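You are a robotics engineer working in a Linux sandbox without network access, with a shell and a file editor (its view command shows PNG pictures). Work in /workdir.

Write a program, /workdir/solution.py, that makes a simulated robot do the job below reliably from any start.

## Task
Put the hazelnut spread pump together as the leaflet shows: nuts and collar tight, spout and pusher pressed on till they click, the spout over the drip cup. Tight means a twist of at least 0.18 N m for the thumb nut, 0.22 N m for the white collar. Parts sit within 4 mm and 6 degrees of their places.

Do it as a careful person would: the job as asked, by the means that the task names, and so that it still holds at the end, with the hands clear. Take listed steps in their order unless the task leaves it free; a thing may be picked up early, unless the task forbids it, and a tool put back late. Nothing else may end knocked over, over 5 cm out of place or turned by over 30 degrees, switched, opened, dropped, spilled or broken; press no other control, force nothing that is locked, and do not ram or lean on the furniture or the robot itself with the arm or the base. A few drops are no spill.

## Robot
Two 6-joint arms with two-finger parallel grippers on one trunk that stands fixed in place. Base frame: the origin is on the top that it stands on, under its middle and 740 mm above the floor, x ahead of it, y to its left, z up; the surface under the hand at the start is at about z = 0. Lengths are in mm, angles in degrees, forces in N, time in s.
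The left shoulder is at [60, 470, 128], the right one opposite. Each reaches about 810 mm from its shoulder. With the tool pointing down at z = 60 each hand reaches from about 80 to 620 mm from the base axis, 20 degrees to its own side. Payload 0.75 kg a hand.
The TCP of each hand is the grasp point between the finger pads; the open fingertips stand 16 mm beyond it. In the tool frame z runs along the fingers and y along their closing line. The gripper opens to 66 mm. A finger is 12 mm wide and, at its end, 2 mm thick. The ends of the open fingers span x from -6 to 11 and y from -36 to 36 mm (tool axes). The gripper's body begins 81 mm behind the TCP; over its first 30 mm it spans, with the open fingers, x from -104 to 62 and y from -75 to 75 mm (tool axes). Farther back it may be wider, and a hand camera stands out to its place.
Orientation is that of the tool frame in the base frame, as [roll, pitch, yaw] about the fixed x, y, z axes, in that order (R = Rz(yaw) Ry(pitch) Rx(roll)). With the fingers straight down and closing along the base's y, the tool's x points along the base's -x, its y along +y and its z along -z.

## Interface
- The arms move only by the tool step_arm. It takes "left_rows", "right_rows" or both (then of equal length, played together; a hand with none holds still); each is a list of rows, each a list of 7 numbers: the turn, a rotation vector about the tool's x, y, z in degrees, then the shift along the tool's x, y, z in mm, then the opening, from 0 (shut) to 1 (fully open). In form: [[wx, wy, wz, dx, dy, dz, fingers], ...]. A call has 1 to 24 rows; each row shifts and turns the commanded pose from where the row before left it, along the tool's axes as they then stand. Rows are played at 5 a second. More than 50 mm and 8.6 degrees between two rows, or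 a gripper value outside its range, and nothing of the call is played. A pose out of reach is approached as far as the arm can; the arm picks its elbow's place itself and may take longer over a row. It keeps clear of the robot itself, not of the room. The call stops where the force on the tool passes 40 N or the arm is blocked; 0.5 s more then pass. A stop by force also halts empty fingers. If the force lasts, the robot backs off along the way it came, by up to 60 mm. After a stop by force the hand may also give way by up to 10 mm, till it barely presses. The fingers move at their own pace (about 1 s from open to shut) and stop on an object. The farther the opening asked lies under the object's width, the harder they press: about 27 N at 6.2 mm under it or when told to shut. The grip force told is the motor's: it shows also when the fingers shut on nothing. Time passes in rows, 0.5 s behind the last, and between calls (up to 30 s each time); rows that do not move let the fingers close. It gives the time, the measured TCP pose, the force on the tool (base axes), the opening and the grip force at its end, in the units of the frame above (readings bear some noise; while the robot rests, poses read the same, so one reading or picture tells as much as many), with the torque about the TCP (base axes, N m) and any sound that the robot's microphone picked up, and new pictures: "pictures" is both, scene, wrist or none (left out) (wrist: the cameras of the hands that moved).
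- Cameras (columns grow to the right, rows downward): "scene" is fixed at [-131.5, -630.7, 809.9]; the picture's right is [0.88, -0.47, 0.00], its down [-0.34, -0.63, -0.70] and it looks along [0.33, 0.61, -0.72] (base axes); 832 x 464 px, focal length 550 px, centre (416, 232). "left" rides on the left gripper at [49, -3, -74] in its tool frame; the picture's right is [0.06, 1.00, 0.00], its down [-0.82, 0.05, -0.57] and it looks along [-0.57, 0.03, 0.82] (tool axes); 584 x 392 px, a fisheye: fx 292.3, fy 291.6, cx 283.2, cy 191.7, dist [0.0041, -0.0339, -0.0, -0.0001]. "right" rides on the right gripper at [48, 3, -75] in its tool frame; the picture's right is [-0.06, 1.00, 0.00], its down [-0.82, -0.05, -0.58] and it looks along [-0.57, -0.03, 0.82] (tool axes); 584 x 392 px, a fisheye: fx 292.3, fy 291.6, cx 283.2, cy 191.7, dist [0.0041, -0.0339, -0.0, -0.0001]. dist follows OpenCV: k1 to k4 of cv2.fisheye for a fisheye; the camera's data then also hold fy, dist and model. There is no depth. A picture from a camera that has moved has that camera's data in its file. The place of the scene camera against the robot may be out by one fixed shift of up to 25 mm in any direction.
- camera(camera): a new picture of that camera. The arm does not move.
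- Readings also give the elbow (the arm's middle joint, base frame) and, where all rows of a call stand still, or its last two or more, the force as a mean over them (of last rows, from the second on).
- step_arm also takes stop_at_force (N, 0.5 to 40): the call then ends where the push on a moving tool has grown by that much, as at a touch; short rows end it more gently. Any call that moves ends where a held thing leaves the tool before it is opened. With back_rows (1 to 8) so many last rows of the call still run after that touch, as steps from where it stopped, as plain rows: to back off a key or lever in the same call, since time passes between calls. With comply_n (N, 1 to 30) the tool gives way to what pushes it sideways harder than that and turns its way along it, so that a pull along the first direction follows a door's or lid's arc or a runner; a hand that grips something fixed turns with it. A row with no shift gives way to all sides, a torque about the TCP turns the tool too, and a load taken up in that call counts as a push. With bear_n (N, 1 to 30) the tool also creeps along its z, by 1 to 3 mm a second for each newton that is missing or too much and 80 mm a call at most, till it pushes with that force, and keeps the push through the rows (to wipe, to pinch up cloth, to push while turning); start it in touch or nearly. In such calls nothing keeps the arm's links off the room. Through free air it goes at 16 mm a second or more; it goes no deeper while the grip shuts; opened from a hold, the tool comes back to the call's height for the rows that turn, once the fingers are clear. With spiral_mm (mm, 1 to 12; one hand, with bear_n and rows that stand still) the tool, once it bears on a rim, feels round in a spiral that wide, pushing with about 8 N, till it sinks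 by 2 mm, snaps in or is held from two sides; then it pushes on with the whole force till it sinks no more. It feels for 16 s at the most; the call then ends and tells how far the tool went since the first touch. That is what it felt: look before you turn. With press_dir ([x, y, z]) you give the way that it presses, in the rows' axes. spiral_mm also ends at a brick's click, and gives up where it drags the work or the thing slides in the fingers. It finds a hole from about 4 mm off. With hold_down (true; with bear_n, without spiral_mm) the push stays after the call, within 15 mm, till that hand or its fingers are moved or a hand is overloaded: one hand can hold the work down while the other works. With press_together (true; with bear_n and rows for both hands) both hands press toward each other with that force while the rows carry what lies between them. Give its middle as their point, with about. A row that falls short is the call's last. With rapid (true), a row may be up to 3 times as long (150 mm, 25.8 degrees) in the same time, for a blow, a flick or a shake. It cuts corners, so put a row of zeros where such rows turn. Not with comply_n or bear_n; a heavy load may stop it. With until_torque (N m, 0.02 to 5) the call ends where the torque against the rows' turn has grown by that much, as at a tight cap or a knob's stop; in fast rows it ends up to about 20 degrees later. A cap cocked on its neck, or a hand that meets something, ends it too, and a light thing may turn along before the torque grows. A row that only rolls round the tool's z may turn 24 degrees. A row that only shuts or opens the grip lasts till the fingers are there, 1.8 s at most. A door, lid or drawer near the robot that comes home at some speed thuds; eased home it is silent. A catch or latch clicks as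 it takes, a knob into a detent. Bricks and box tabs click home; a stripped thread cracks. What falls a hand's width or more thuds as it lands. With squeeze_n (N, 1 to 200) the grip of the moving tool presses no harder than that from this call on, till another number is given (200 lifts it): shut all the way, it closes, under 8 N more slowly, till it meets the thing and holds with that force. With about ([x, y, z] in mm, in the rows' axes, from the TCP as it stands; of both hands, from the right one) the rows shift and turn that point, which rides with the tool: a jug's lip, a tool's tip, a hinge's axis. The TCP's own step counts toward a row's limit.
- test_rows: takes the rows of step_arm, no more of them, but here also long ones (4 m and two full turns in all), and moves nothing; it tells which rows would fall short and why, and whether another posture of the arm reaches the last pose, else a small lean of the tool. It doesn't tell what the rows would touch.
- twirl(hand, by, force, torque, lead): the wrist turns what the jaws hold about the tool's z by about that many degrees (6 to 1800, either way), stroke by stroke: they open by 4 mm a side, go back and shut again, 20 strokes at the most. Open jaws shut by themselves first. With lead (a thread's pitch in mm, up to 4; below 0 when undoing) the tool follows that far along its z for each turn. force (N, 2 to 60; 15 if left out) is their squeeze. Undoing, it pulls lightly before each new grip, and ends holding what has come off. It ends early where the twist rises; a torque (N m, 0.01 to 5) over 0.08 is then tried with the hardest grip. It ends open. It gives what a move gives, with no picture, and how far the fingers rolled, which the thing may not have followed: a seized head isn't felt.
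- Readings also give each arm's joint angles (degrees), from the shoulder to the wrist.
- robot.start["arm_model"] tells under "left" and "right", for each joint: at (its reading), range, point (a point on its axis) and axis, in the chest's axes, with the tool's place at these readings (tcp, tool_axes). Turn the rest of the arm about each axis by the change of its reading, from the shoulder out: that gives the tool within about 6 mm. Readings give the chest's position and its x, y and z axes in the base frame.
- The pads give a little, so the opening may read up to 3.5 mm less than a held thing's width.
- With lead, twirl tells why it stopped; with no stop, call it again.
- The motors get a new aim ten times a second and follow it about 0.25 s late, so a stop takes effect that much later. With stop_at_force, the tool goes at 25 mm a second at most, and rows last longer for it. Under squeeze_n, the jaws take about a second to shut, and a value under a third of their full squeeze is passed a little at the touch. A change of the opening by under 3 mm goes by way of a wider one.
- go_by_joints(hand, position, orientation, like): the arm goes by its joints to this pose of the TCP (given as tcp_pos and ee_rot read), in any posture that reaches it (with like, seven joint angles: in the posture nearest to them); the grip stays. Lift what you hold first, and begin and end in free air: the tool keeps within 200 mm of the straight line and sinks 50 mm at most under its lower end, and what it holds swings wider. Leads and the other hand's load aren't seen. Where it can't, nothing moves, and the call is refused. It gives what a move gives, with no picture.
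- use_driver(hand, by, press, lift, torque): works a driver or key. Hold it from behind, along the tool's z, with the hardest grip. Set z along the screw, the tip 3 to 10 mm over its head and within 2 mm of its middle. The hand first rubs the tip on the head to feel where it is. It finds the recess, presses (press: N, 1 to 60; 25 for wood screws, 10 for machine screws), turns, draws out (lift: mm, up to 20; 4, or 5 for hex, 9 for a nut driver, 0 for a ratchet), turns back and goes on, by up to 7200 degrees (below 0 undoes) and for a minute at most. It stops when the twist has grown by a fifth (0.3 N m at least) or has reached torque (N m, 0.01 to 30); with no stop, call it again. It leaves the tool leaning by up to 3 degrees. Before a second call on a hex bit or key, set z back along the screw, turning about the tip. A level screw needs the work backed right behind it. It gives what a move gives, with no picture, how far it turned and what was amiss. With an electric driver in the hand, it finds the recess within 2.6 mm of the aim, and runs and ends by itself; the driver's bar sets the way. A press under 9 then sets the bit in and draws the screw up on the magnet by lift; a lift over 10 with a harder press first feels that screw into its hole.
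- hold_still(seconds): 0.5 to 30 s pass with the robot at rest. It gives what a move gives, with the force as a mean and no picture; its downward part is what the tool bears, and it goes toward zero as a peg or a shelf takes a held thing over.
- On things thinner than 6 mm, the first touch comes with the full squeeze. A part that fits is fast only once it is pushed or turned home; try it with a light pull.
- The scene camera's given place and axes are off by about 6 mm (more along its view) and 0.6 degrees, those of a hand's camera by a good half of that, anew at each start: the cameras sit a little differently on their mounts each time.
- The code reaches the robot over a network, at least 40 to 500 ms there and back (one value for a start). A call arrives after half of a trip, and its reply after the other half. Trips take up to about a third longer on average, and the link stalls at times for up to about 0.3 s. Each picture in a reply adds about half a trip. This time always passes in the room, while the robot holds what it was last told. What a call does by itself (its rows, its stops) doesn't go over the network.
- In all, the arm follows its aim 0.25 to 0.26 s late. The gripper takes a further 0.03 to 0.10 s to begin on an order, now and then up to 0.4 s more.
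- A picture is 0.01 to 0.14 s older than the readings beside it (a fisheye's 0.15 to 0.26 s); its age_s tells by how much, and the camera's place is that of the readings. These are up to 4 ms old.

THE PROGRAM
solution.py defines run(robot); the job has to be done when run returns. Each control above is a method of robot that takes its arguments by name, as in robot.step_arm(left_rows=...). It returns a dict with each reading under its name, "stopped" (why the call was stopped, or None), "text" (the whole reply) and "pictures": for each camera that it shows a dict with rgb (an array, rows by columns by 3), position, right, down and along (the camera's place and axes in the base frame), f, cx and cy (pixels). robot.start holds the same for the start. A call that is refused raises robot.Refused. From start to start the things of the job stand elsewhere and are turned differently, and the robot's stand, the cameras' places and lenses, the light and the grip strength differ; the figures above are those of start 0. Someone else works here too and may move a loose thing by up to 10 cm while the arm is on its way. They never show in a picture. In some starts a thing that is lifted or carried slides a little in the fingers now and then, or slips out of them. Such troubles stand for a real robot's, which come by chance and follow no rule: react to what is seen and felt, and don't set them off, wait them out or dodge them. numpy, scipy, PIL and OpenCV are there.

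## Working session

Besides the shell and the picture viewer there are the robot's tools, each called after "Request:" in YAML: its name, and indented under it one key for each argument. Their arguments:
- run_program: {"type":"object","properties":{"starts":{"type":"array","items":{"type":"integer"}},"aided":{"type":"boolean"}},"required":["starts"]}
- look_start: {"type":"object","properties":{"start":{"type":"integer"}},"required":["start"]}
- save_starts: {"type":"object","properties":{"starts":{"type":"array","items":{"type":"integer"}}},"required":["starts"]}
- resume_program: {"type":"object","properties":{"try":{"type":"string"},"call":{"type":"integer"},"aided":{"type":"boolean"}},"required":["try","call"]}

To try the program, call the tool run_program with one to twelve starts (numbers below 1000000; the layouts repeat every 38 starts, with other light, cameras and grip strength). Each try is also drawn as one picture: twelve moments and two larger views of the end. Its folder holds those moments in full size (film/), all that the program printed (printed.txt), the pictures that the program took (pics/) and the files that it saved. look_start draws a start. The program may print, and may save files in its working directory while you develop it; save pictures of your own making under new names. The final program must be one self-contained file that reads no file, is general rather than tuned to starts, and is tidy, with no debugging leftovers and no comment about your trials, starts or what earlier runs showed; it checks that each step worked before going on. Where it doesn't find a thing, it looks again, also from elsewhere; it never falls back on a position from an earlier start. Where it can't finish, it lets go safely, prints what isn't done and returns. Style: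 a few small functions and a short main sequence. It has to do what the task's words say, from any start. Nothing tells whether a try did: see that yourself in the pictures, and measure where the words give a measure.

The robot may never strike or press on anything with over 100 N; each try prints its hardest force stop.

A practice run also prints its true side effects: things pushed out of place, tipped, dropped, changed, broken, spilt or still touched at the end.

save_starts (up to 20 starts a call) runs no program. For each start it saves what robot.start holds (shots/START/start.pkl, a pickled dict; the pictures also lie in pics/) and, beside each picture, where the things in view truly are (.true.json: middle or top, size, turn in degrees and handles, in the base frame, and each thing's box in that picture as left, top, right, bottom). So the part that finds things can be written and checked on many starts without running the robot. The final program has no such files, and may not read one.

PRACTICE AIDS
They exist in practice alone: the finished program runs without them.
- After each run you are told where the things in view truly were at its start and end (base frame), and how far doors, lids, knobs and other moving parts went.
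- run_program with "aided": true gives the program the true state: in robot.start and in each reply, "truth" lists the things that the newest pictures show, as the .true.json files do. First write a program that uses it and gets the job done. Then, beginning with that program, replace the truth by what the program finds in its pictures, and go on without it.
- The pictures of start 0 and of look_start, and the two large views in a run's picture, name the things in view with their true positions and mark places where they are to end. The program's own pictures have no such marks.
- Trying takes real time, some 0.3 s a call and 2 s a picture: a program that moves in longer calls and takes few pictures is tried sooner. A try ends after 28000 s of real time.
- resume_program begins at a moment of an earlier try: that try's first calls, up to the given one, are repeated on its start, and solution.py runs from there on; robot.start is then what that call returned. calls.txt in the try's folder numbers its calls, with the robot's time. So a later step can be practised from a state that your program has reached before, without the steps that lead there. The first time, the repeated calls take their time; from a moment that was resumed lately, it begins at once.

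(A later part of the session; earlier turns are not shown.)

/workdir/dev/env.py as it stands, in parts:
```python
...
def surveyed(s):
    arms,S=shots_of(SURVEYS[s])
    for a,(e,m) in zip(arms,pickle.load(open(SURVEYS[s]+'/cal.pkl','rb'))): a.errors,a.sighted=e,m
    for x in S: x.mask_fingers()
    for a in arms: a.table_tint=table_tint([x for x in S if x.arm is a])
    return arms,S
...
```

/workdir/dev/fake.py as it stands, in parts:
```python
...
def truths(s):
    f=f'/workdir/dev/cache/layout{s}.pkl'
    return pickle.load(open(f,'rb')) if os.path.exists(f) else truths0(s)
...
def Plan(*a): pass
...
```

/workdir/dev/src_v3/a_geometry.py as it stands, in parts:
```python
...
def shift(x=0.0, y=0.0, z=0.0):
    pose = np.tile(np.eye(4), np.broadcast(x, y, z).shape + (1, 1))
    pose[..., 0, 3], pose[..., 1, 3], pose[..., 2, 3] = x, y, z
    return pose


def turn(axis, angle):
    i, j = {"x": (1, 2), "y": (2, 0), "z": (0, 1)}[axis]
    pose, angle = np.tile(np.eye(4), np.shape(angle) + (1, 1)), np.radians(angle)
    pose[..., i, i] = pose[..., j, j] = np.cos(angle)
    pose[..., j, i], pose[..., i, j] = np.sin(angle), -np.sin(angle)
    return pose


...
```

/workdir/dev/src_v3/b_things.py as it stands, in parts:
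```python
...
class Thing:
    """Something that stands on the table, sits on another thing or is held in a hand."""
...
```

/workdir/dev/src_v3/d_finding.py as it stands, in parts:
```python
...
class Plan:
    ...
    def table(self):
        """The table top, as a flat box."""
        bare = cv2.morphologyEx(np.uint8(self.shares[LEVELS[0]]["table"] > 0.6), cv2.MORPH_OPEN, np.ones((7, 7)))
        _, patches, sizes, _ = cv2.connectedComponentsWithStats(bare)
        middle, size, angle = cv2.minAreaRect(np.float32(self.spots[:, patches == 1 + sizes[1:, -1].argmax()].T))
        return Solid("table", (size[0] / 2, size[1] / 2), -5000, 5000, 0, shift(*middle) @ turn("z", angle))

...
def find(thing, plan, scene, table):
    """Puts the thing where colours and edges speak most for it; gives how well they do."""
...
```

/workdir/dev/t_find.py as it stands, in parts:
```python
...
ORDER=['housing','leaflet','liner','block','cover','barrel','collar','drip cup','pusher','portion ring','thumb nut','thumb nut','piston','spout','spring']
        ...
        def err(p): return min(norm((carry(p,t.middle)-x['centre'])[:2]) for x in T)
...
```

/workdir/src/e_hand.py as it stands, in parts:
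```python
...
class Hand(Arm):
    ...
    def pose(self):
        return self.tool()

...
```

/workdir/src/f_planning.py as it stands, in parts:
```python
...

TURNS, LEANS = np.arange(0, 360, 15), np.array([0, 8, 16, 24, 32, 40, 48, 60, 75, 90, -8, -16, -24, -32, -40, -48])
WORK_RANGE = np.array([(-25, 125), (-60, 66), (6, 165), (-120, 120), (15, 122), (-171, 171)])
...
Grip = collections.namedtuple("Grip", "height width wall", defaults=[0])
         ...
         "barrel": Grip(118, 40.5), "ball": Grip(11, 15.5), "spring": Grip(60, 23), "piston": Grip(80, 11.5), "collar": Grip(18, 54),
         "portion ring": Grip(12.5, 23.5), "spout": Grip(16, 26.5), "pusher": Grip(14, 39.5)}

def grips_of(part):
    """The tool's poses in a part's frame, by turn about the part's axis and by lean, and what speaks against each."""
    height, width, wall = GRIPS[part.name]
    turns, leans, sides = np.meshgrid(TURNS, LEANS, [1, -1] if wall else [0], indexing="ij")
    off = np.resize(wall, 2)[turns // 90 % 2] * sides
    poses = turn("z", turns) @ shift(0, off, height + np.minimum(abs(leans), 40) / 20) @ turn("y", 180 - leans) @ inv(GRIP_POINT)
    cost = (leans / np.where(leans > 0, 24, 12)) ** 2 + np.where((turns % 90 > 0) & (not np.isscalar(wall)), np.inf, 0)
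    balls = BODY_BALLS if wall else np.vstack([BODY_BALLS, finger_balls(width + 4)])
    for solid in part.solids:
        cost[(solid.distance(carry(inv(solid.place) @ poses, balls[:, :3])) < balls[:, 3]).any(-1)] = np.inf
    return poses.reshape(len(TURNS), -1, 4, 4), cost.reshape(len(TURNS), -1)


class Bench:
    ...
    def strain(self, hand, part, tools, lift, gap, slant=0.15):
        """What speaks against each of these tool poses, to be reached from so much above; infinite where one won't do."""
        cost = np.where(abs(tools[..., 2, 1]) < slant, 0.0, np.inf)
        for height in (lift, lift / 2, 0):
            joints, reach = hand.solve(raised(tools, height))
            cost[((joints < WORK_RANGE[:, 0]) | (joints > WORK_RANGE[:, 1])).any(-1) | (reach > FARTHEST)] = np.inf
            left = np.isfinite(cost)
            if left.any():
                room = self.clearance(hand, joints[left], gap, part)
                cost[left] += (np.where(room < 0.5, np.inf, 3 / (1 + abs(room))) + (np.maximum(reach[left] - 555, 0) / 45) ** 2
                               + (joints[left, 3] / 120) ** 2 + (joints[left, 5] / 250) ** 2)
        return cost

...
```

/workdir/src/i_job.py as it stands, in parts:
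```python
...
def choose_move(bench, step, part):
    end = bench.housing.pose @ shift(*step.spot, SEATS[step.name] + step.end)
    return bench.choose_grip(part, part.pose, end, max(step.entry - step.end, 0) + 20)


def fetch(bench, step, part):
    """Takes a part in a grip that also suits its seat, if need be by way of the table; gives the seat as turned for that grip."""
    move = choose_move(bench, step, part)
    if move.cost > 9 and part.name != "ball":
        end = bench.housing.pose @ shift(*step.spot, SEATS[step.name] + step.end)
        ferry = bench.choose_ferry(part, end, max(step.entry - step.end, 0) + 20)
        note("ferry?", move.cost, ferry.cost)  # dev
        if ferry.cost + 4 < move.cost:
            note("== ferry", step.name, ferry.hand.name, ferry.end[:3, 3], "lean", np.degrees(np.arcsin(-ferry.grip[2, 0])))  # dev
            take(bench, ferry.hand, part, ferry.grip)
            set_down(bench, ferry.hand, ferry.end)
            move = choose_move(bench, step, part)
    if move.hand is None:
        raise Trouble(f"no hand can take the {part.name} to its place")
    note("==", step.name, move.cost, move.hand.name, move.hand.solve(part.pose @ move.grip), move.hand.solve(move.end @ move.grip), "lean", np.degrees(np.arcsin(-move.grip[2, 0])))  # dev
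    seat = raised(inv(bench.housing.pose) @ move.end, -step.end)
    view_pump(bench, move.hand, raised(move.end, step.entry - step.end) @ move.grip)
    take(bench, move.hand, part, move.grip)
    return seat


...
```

View /tmp/a.png

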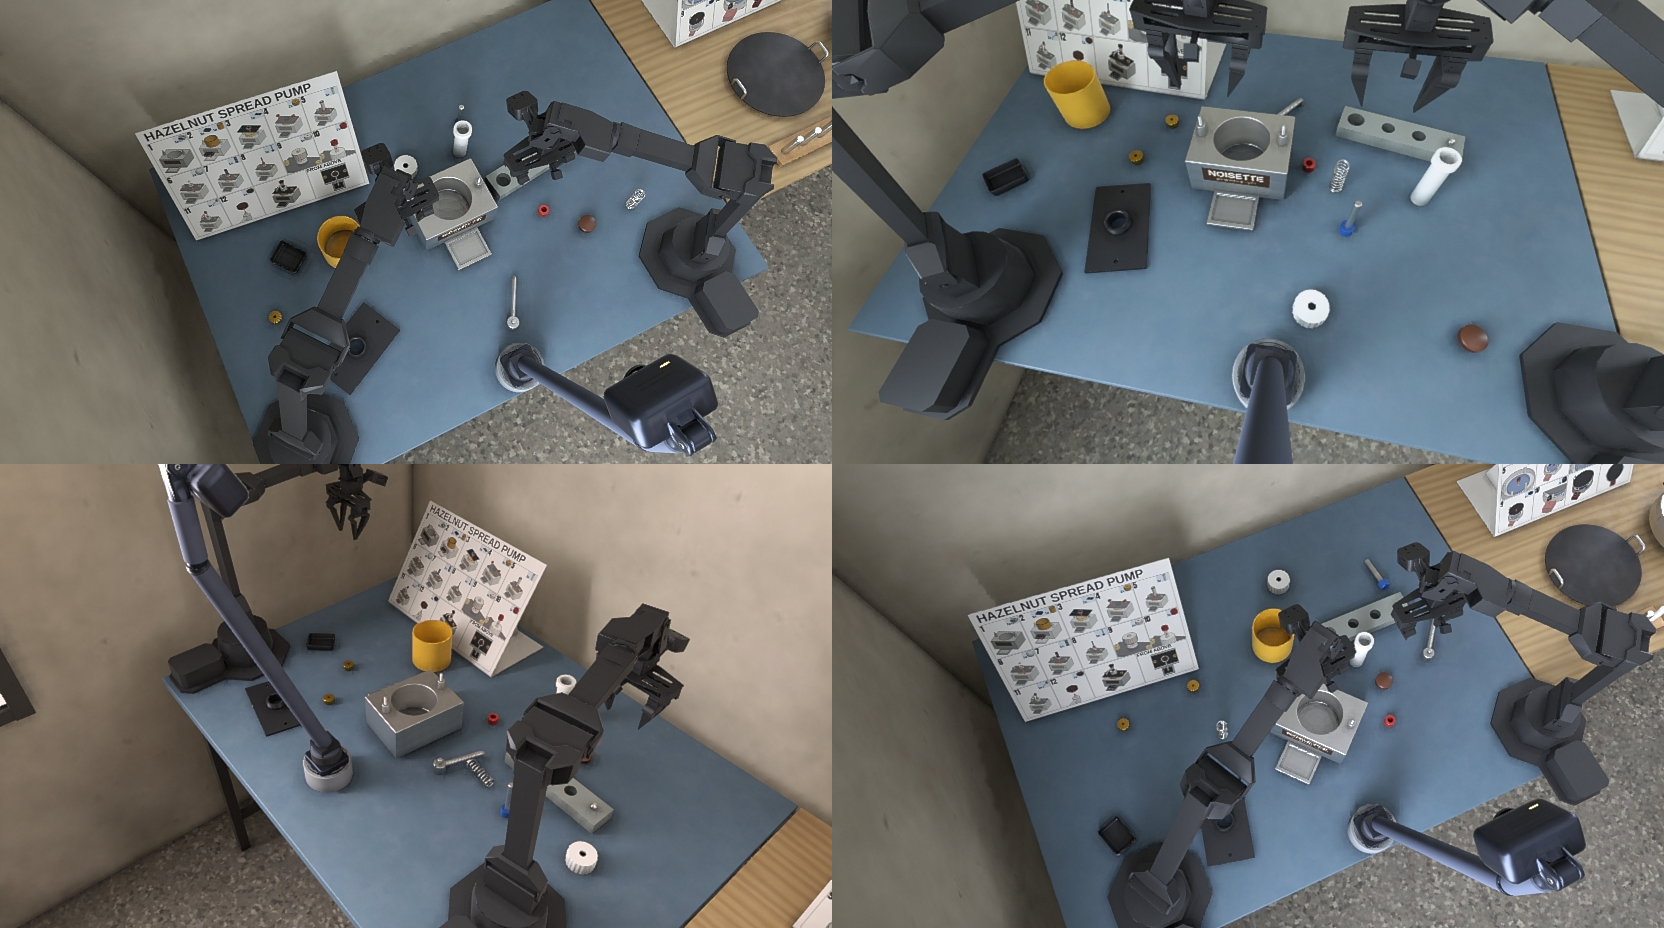

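```bash
cd /workdir; cat > dev/ed.py <<'E'
def sub(f,a,b,n=1):
    f='/workdir/'+f;s=open(f).read();assert s.count(a)>=1,(f,a);open(f,'w').write(s.replace(a,b) if n==0 else s.replace(a,b,n))
def between(f,a,b,new):
    f='/workdir/'+f;s=open(f).read();i=s.index(a);j=s.index(b,i) if b else len(s);open(f,'w').write(s[:i]+new+s[j:])
E
cd dev; python3 - <<'E'
from ed import *
f='src/f_planning.py'
sub(f,"np.arange(0, 360, 15), np.array([0, 8,","np.arange(0, 360, 10), np.array([0, 8,")
between(f,"    poses = turn(\"z\", turns) @ shift(0, off","    cost = (leans",'''    poses = (turn("z", turns) @ shift(0, off, height + np.minimum(abs(leans), 40) / 20) @ turn("y", 180 - leans)
             @ shift(z=-3.5 * (leans > 50)) @ inv(GRIP_POINT))
''')
sub(f,"(np.where(room < 0.5, np.inf, 3 / (1 + abs(room))) + (np","(np.where(room < -4, np.inf, 3 / (1 + room.clip(0)) - 5 * room.clip(None, 0)) + (np")
sub(f,'"spout": Grip(16, 26.5)','"spout": Grip(36, 10)')
f='src/i_job.py'
sub(f,"    move = choose_move(bench, step, part)\n    if move.cost > 9",'''    move = choose_move(bench, step, part)
    if part.name in ("spring", "portion ring") and part.pose[2, 2] < 0.5:
        end_for_end = shift(*part.middle) @ turn("y", 180) @ shift(*-part.middle)
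        part.put(part.pose @ end_for_end)
        if move.cost < (other := choose_move(bench, step, part)).cost:
            part.put(part.pose @ end_for_end)
        move = min(move, other, key=lambda m: m.cost)
    if move.cost > 9''')
E
(OMP_NUM_THREADS=1 python3 fake.py 4,19,0 | sed 's/ calls.*room \[\]//; s/-150:150//g' &  OMP_NUM_THREADS=1 python3 fake.py 15,37,29| sed 's/ calls.*room \[\]//; s/-150:150//g'; wait); OMP_NUM_THREADS=1 python3 t_plan3.py | sed 's/np.float64//g;s/np.int64//g' | grep -A2 "^[0-9]" | grep -v "^--"
```

```text
15 T 1408 | drip 1.7l0 52s | line 1.1l0 65s | cove 0.8l0 62s | thum 0.9l8 sl/0 202s | thum 1.0l0 sl/0 211s | barr 5.7r48 73s | ball 5.6r40 47s | spri 2.1l24 65s | pist 1.3l24 57s | coll 1.0l0 sl/0 164s | port 5.2r40 69s | spou 1.6l8 FERRY 139s | push 6.2r48 88s
37 T 1388 | drip 1.7l0 58s | line 2.7l24 65s | cove 0.8l0 60s | thum 0.9l8 sl/0 219s | thum 0.8l0 sl/0 216s | barr 1.1r16 73s | ball 2.0r8 46s | spri 0.9l8 67s | pist 18.6r90 76s | coll 3.8r40 sl/0 176s | port 1.7r8 67s | spou 1.8r16 80s | push 1.2r16 70s
29 T 1476 | drip 1.7l0 59s | line 1.6l8 65s | cove 1.2l16 59s | thum 2.4l24 sl-60:60/18 275s | thum 1.5l0 sl/0 188s | barr 4.5l40 70s | ball 8.4r48 61s | spri 9.3r60 60s | pist 8.1r60 60s | coll 1.3l16 sl/6 187s | port 2.2l16 FERRY 122s | spou 7.6l48 87s | push 1.8l24 68s
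4 T 1334 | drip 2.0l0 58s | line 2.2l16 62s | cove 1.9l24 66s | thum 4.1l32 sr/0 207s | thum 0.9l8 sl/0 208s | barr 1.9r24 89s | ball 2.5r16 46s | spri 1.9r16 62s | pist 1.3r24 60s | coll 12.1r60 sr/3 158s | port 2.1r16 61s | spou 2.6r24 77s | push 1.8r24 69s
19 T 1323 | drip 1.6l0 57s | line 1.2l0 62s | cove 0.8l0 57s | thum 0.8l0 sl/0 201s | thum 1.0l8 sl/0 181s | barr 0.9r16 80s | ball 1.8r0 46s | spri 19.2r90 68s | pist 0.6r8 71s | coll 0.8r8 sl/0 168s | port 1.6r8 65s | spou 1.4r8 82s | push 1.0r8 74s
0 T 1397 | drip 2.0l8 53s | line 1.4l0 63s | cove 1.1l8 58s | thum 2.1l24 sr/0 229s | thum 0.8l0 sl/0 218s | barr 1.7l24 73s | ball 3.3r24 55s | spri 2.8r24 59s | pist 2.2l32 67s | coll 3.5r24 sl/3 187s | port 3.3r24 70s | spou 3.9r32 82s | push 3.6r32 68s
4 collar 9 [527.  18.   0.] [0. 0. 1.] [-0.9  0.5 -0. ] [('housing', 44), ('liner', 68), ('leaflet', 66)]
    ((4.1), 'right', (220), (60), ((4.1), 'housing', [0.0, 60.0, -98.0, 26.0]), (12.3))
    ((-2.6), 'left', (20), (40), ((-2.6), 'leaflet', [48.0, 0.0, -86.0, 24.0]), (9.9))
4 collar 0 [527.  18.   0.] [0. 0. 1.] [-0.9  0.5 -0. ] [('housing', 44), ('thumb nut', 68), ('leaflet', 66)]
    ((-2.6), 'left', (20), (40), ((-2.6), 'leaflet', [48.0, 0.0, -86.0, 24.0]), (9.9))
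    ((-3.4), 'left', (210), (-32), ((-3.4), 'housing', [-0.0, 66.0, -57.0, 8.0]), (11.3))
15 spout 11 [481.7  77.5   0. ] [0. 0. 1.] [ 0.8 -0.6 -0. ] [('housing', 25), ('liner', 47)]
    ((19.7), 'left', (180), (60), ((19.7), 'housing', [-24.0, -41.0, -44.0, 7.0]), (30.3))
    ((13.5), 'left', (0), (-48), ((13.5), 'housing', [24.0, 41.0, -44.0, 7.0]), (30.3))
15 spout 0 [481.7  77.5   0. ] [0. 0. 1.] [ 0.8 -0.6 -0. ] [('housing', 25)]
    ((19.7), 'left', (180), (60), ((19.7), 'housing', [-24.0, -41.0, -44.0, 7.0]), (30.3))
    ((13.5), 'left', (0), (-48), ((13.5), 'housing', [24.0, 41.0, -44.0, 7.0]), (30.3))
19 spring 7 [ 240.2 -240.5   11.8] [0.1 1.  0. ] [ 0.  0. -1.] [('piston', 60), ('spout', 4), ('block', 63)]
    ((1.9), 'right', (270), (90), ((1.9), 'spout', [-6.0, -26.0, 7.0, 1.0]), (7.6))
    ((-18.9), 'right', (270), (75), ((-18.9), 'cover', [-84.0, 0.0, -106.0, 28.0]), (6.9))
37 piston 8 [ 514.6 -320.3   13.7] [ 1.   0.2 -0.1] [-0.1 -0.  -1. ] [('block', 30)]
    ((7.1), 'right', (270), (90), ((85.3), 'block', [48.0, 0.0, -86.0, 24.0]), (2.4))
```

```bash
cd /workdir/dev; python3 - <<'E'
from ed import *
between('dev/t_find.py',"    arms,S=surveyed(s)","        def err(p)",'''    arms,S=surveyed(s);t0=time.time();plan=Plan(S);t1=time.time();table=plan.table();scene=[Thing('stand',np.eye(4))]+[Thing(n,NOWHERE) for n in ORDER];out=[]
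    for t in scene[1:]:
        env.LOG=L=[];n=t.name;t2=time.time();m=find(t,plan,scene,table)
        if t.pose[2,3]<-500: out.append(f'{n[:4]} NONE');continue
        T=[x for x in truths(s) if NAMES[x['name']]==n]
''')
E
(OMP_NUM_THREADS=1 python3 t_find.py 19 0 1 6 8 27 > /tmp/pa.txt &  OMP_NUM_THREADS=1 python3 t_find.py 36 2 3 10 29 37 > /tmp/pb.txt; wait); cat /tmp/pa.txt /tmp/pb.txt
```

```text
19 [[686.0, 522.0], [-138.0, -669.0]] 5 75 hous 3/1 0.48,0.58 | leaf 2/0 0.30,0.54 | line 2 0.43,0.64 | bloc 1/0 0.75,0.74 | cove 4/1 0.50,0.60 | barr 1 0.61,0.65 | coll 2 0.83,0.74 | drip 6/0 0.88,0.43 | push 1 0.76,0.63 | port 1 0.73,0.71 | thum 4 0.85,0.74 | thum 4 0.83,0.72 | pist 1 0.39,0.57 | spou 2/1 0.61,0.59 | spri 355 0.39,0.38 (0.39,0.38) WRONG
0 [[-140.0, 612.0], [688.0, -568.0]] 5 67 hous 4/-1 0.49,0.56 (0.45,0.48) | leaf 8/-1 0.32,0.68 | line 6 0.41,0.68 | bloc 2/-0 0.76,0.78 | cove 3/180 0.60,0.57 | barr 2 0.56,0.59 | coll 2 0.86,0.74 | drip 6/-1 0.88,0.52 | push 1 0.66,0.68 | port 3 0.68,0.75 | thum 5 0.89,0.78 | thum 4 0.84,0.75 | pist 1 0.40,0.61 | spou 6/-2 0.56,0.59 | spri 2 0.64,0.60
1 [[687.0, 668.0], [-131.0, -519.0]] 5 73 hous 8/0 0.49,0.59 (0.43,0.40) | leaf 6/0 0.37,0.71 | line 8 0.40,0.54 | bloc 8/0 0.78,0.77 | cove 8/-179 0.60,0.50 | barr 8 0.61,0.64 | coll 8 0.87,0.73 | drip 7/-180 0.90,0.48 | push 8 0.66,0.66 | port 9 0.86,0.73 | thum 7 0.81,0.69 | thum 6 0.76,0.68 | pist 8 0.36,0.53 | spou 9/-0 0.66,0.53 | spri 7 0.66,0.47
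6 [[-44.0, 564.0], [784.0, -616.0]] 5 67 hous 1/-0 0.47,0.54 (0.43,0.47) | leaf 2/-1 0.34,0.65 | line 3 0.39,0.65 | bloc 1/-0 0.55,0.71 | cove 2/-0 0.75,0.48 | barr 1 0.52,0.60 | coll 1 0.80,0.75 | drip 1/-180 0.94,0.45 | push 1 0.66,0.64 | port 0 0.74,0.72 | thum 2 0.92,0.74 | thum 2 0.88,0.72 | pist 1 0.35,0.58 | spou 3/-1 0.51,0.59 | spri 1 0.68,0.54
8 [[784.0, 568.0], [-40.0, -612.0]] 5 75 hous 2/0 0.49,0.56 | leaf 4/0 0.31,0.69 (0.32,0.53) | line 3 0.34,0.73 | bloc 3/1 0.67,0.75 | cove 1/-180 0.84,0.52 | barr 1 0.59,0.66 | coll 3 0.85,0.76 | drip 2/0 0.93,0.46 | push 4 0.70,0.65 | port 1 0.75,0.71 | thum 2 0.89,0.73 | thum 3 0.28,0.60 | pist 4 0.42,0.50 | spou 5/1 0.51,0.57 | spri 3 0.64,0.56
27 [[787.0, 666.0], [-39.0, -521.0]] 4 72 hous 7/0 0.44,0.57 (0.42,0.48) | leaf 7/-0 0.29,0.56 | line 5 0.45,0.63 | bloc 5/0 0.62,0.62 | cove 5/-179 0.79,0.45 | barr 4 0.58,0.59 | coll 7 0.58,0.56 | drip 6/1 0.83,0.40 | push 8 0.68,0.53 | port 8 0.56,0.52 | thum 6 0.66,0.69 | thum 3 0.76,0.54 | pist 4 0.43,0.48 | spou 2/0 0.69,0.47 | spri 470 0.35,0.51 (0.35,0.51) WRONG
36 [[-96.0, 612.0], [736.0, -568.0]] 5 74 hous 1/0 0.45,0.59 | leaf 0/0 0.35,0.68 | line 2 0.45,0.67 | bloc 4/-0 0.68,0.70 | cove 1/-180 0.84,0.46 | barr 1 0.56,0.49 | coll 4 0.79,0.74 | drip 1/180 0.96,0.48 | push 4 0.48,0.59 | port 3 0.76,0.69 | thum 2 0.91,0.75 | thum 2 0.79,0.71 | pist 4 0.48,0.45 | spou 3/1 0.60,0.49 (0.49,0.30) | spri 2 0.55,0.46
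2 [[728.0, 621.0], [-84.0, -566.0]] 5 73 hous 3/0 0.47,0.55 (0.43,0.48) | leaf 5/-0 0.30,0.68 | line 3 0.43,0.68 | bloc 5/1 0.53,0.69 | cove 1/-180 0.69,0.57 | barr 7 0.63,0.65 | coll 7 0.88,0.77 | drip 3/1 0.93,0.52 | push 6 0.73,0.67 | port 8 0.74,0.76 | thum 1 0.85,0.74 | thum 2 0.53,0.72 | pist 6 0.32,0.55 | spou 6/-0 0.73,0.56 | spri 3 0.64,0.56
3 [[-144.0, 520.0], [700.0, -664.0]] 5 72 hous 7/0 0.48,0.54 (0.43,0.39) | leaf 8/1 0.38,0.67 | line 1 0.45,0.62 | bloc 5/0 0.71,0.60 | cove 3/-179 0.56,0.49 | barr 7 0.57,0.54 | coll 5 0.81,0.71 | drip 5/-180 0.90,0.51 | push 4 0.67,0.61 | port 2 0.63,0.60 | thum 5 0.89,0.78 | thum 4 0.87,0.76 | pist 7 0.15,0.37 | spou 4/0 0.67,0.57 (0.41,0.38) | spri 6 0.63,0.51
10 [[-40.0, 664.0], [796.0, -520.0]] 5 81 hous 6/-1 0.37,0.51 | leaf 7/-0 0.22,0.55 (0.20,0.38) | line 7 0.36,0.53 | bloc 2/-1 0.63,0.63 | cove 2/-0 0.72,0.60 | barr 2 0.58,0.56 | coll 2 0.72,0.72 | drip 4/179 0.90,0.50 | push 2 0.62,0.63 | port 1 0.82,0.72 | thum 4 0.87,0.73 | thum 5 0.77,0.66 | pist 2 0.32,0.43 (0.34,0.25) | spou 4/1 0.42,0.51 | spri 1 0.49,0.45 (0.38,0.33)
29 [[-40.0, 664.0], [788.0, -520.0]] 5 65 hous 6/-1 0.44,0.55 | leaf 12/-0 0.29,0.73 | line 7 0.45,0.57 | bloc 5/-0 0.71,0.70 | cove 5/180 0.81,0.50 | barr 4 0.60,0.63 | coll 4 0.74,0.68 | drip 7/-0 0.71,0.49 (0.51,0.35) | push 3 0.66,0.67 | port 3 0.79,0.68 | thum 6 0.85,0.69 | thum 6 0.79,0.59 | pist 6 0.53,0.44 | spou 4/0 0.68,0.51 | spri 7 0.60,0.44
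37 [[-44.0, 664.0], [780.0, -516.0]] 5 71 hous 2/-0 0.49,0.57 (0.42,0.35) | leaf 3/0 0.36,0.69 | line 3 0.38,0.64 | bloc 1/-0 0.61,0.60 | cove 1/-180 0.71,0.52 | barr 0 0.55,0.59 | coll 4 0.43,0.67 | drip 1/-2 0.82,0.44 | push 1 0.63,0.57 | port 1 0.52,0.66 | thum 3 0.84,0.68 | thum 3 0.84,0.63 | pist 2 0.78,0.57 (0.53,0.35) | spou 3/-0 0.77,0.56 | spri 3 0.67,0.53
```

```bash
cd /workdir; ls; wc -l src/*.py dev/*.py; cat solution.py
```

```text
dev
pics
runs
shots
solution.py
src
start0
   123 src/a_geometry.py
   149 src/b_things.py
   194 src/c_camera.py
   167 src/d_finding.py
   172 src/e_hand.py
   154 src/f_planning.py
   122 src/g_looking.py
   152 src/h_handling.py
   124 src/i_job.py
    41 dev/boxfit.py
    49 dev/bundle0.py
    15 dev/common.py
    18 dev/cover.py
    18 dev/cover2.py
    28 dev/dims.py
    12 dev/drift.py
     4 dev/ed.py
    37 dev/env.py
    34 dev/errfit.py
    21 dev/errfit2.py
   113 dev/fake.py
    52 dev/fing.py
    19 dev/fit1.py
    74 dev/harness.py
    94 dev/lab.py
    16 dev/layouts.py
   118 dev/mech.py
    12 dev/mont.py
     8 dev/notes.py
     6 dev/plot.py
    55 dev/probe.py
    12 dev/sheet.py
    10 dev/show1.py
     9 dev/t_cal.py
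    22 dev/t_col.py
    14 dev/t_find.py
    11 dev/t_fit.py
    22 dev/t_k.py
    14 dev/t_k2.py
    22 dev/t_lag.py
     8 dev/t_lag2.py
     8 dev/t_leaf.py
     8 dev/t_log.py
    17 dev/t_mem.py
     7 dev/t_o2.py
    21 dev/t_ortho.py
    17 dev/t_plan.py
    18 dev/t_plan2.py
    14 dev/t_plan3.py
     5 dev/t_prof.py
    10 dev/t_settle.py
     4 dev/t_show.py
    29 dev/t_tau.py
    24 dev/t_yaw.py
     7 dev/truth.py
     5 dev/v2.py
     5 dev/v3.py
    26 dev/views.py
   155 dev/vis0.py
  2725 total
exec(open('/workdir/dev/harness.py').read())
exec(open('/workdir/dev/probe.py').read())
def run(robot):
    robot=Rec(robot);b=begin(robot)
    for i in range(9): do(b,i)
```

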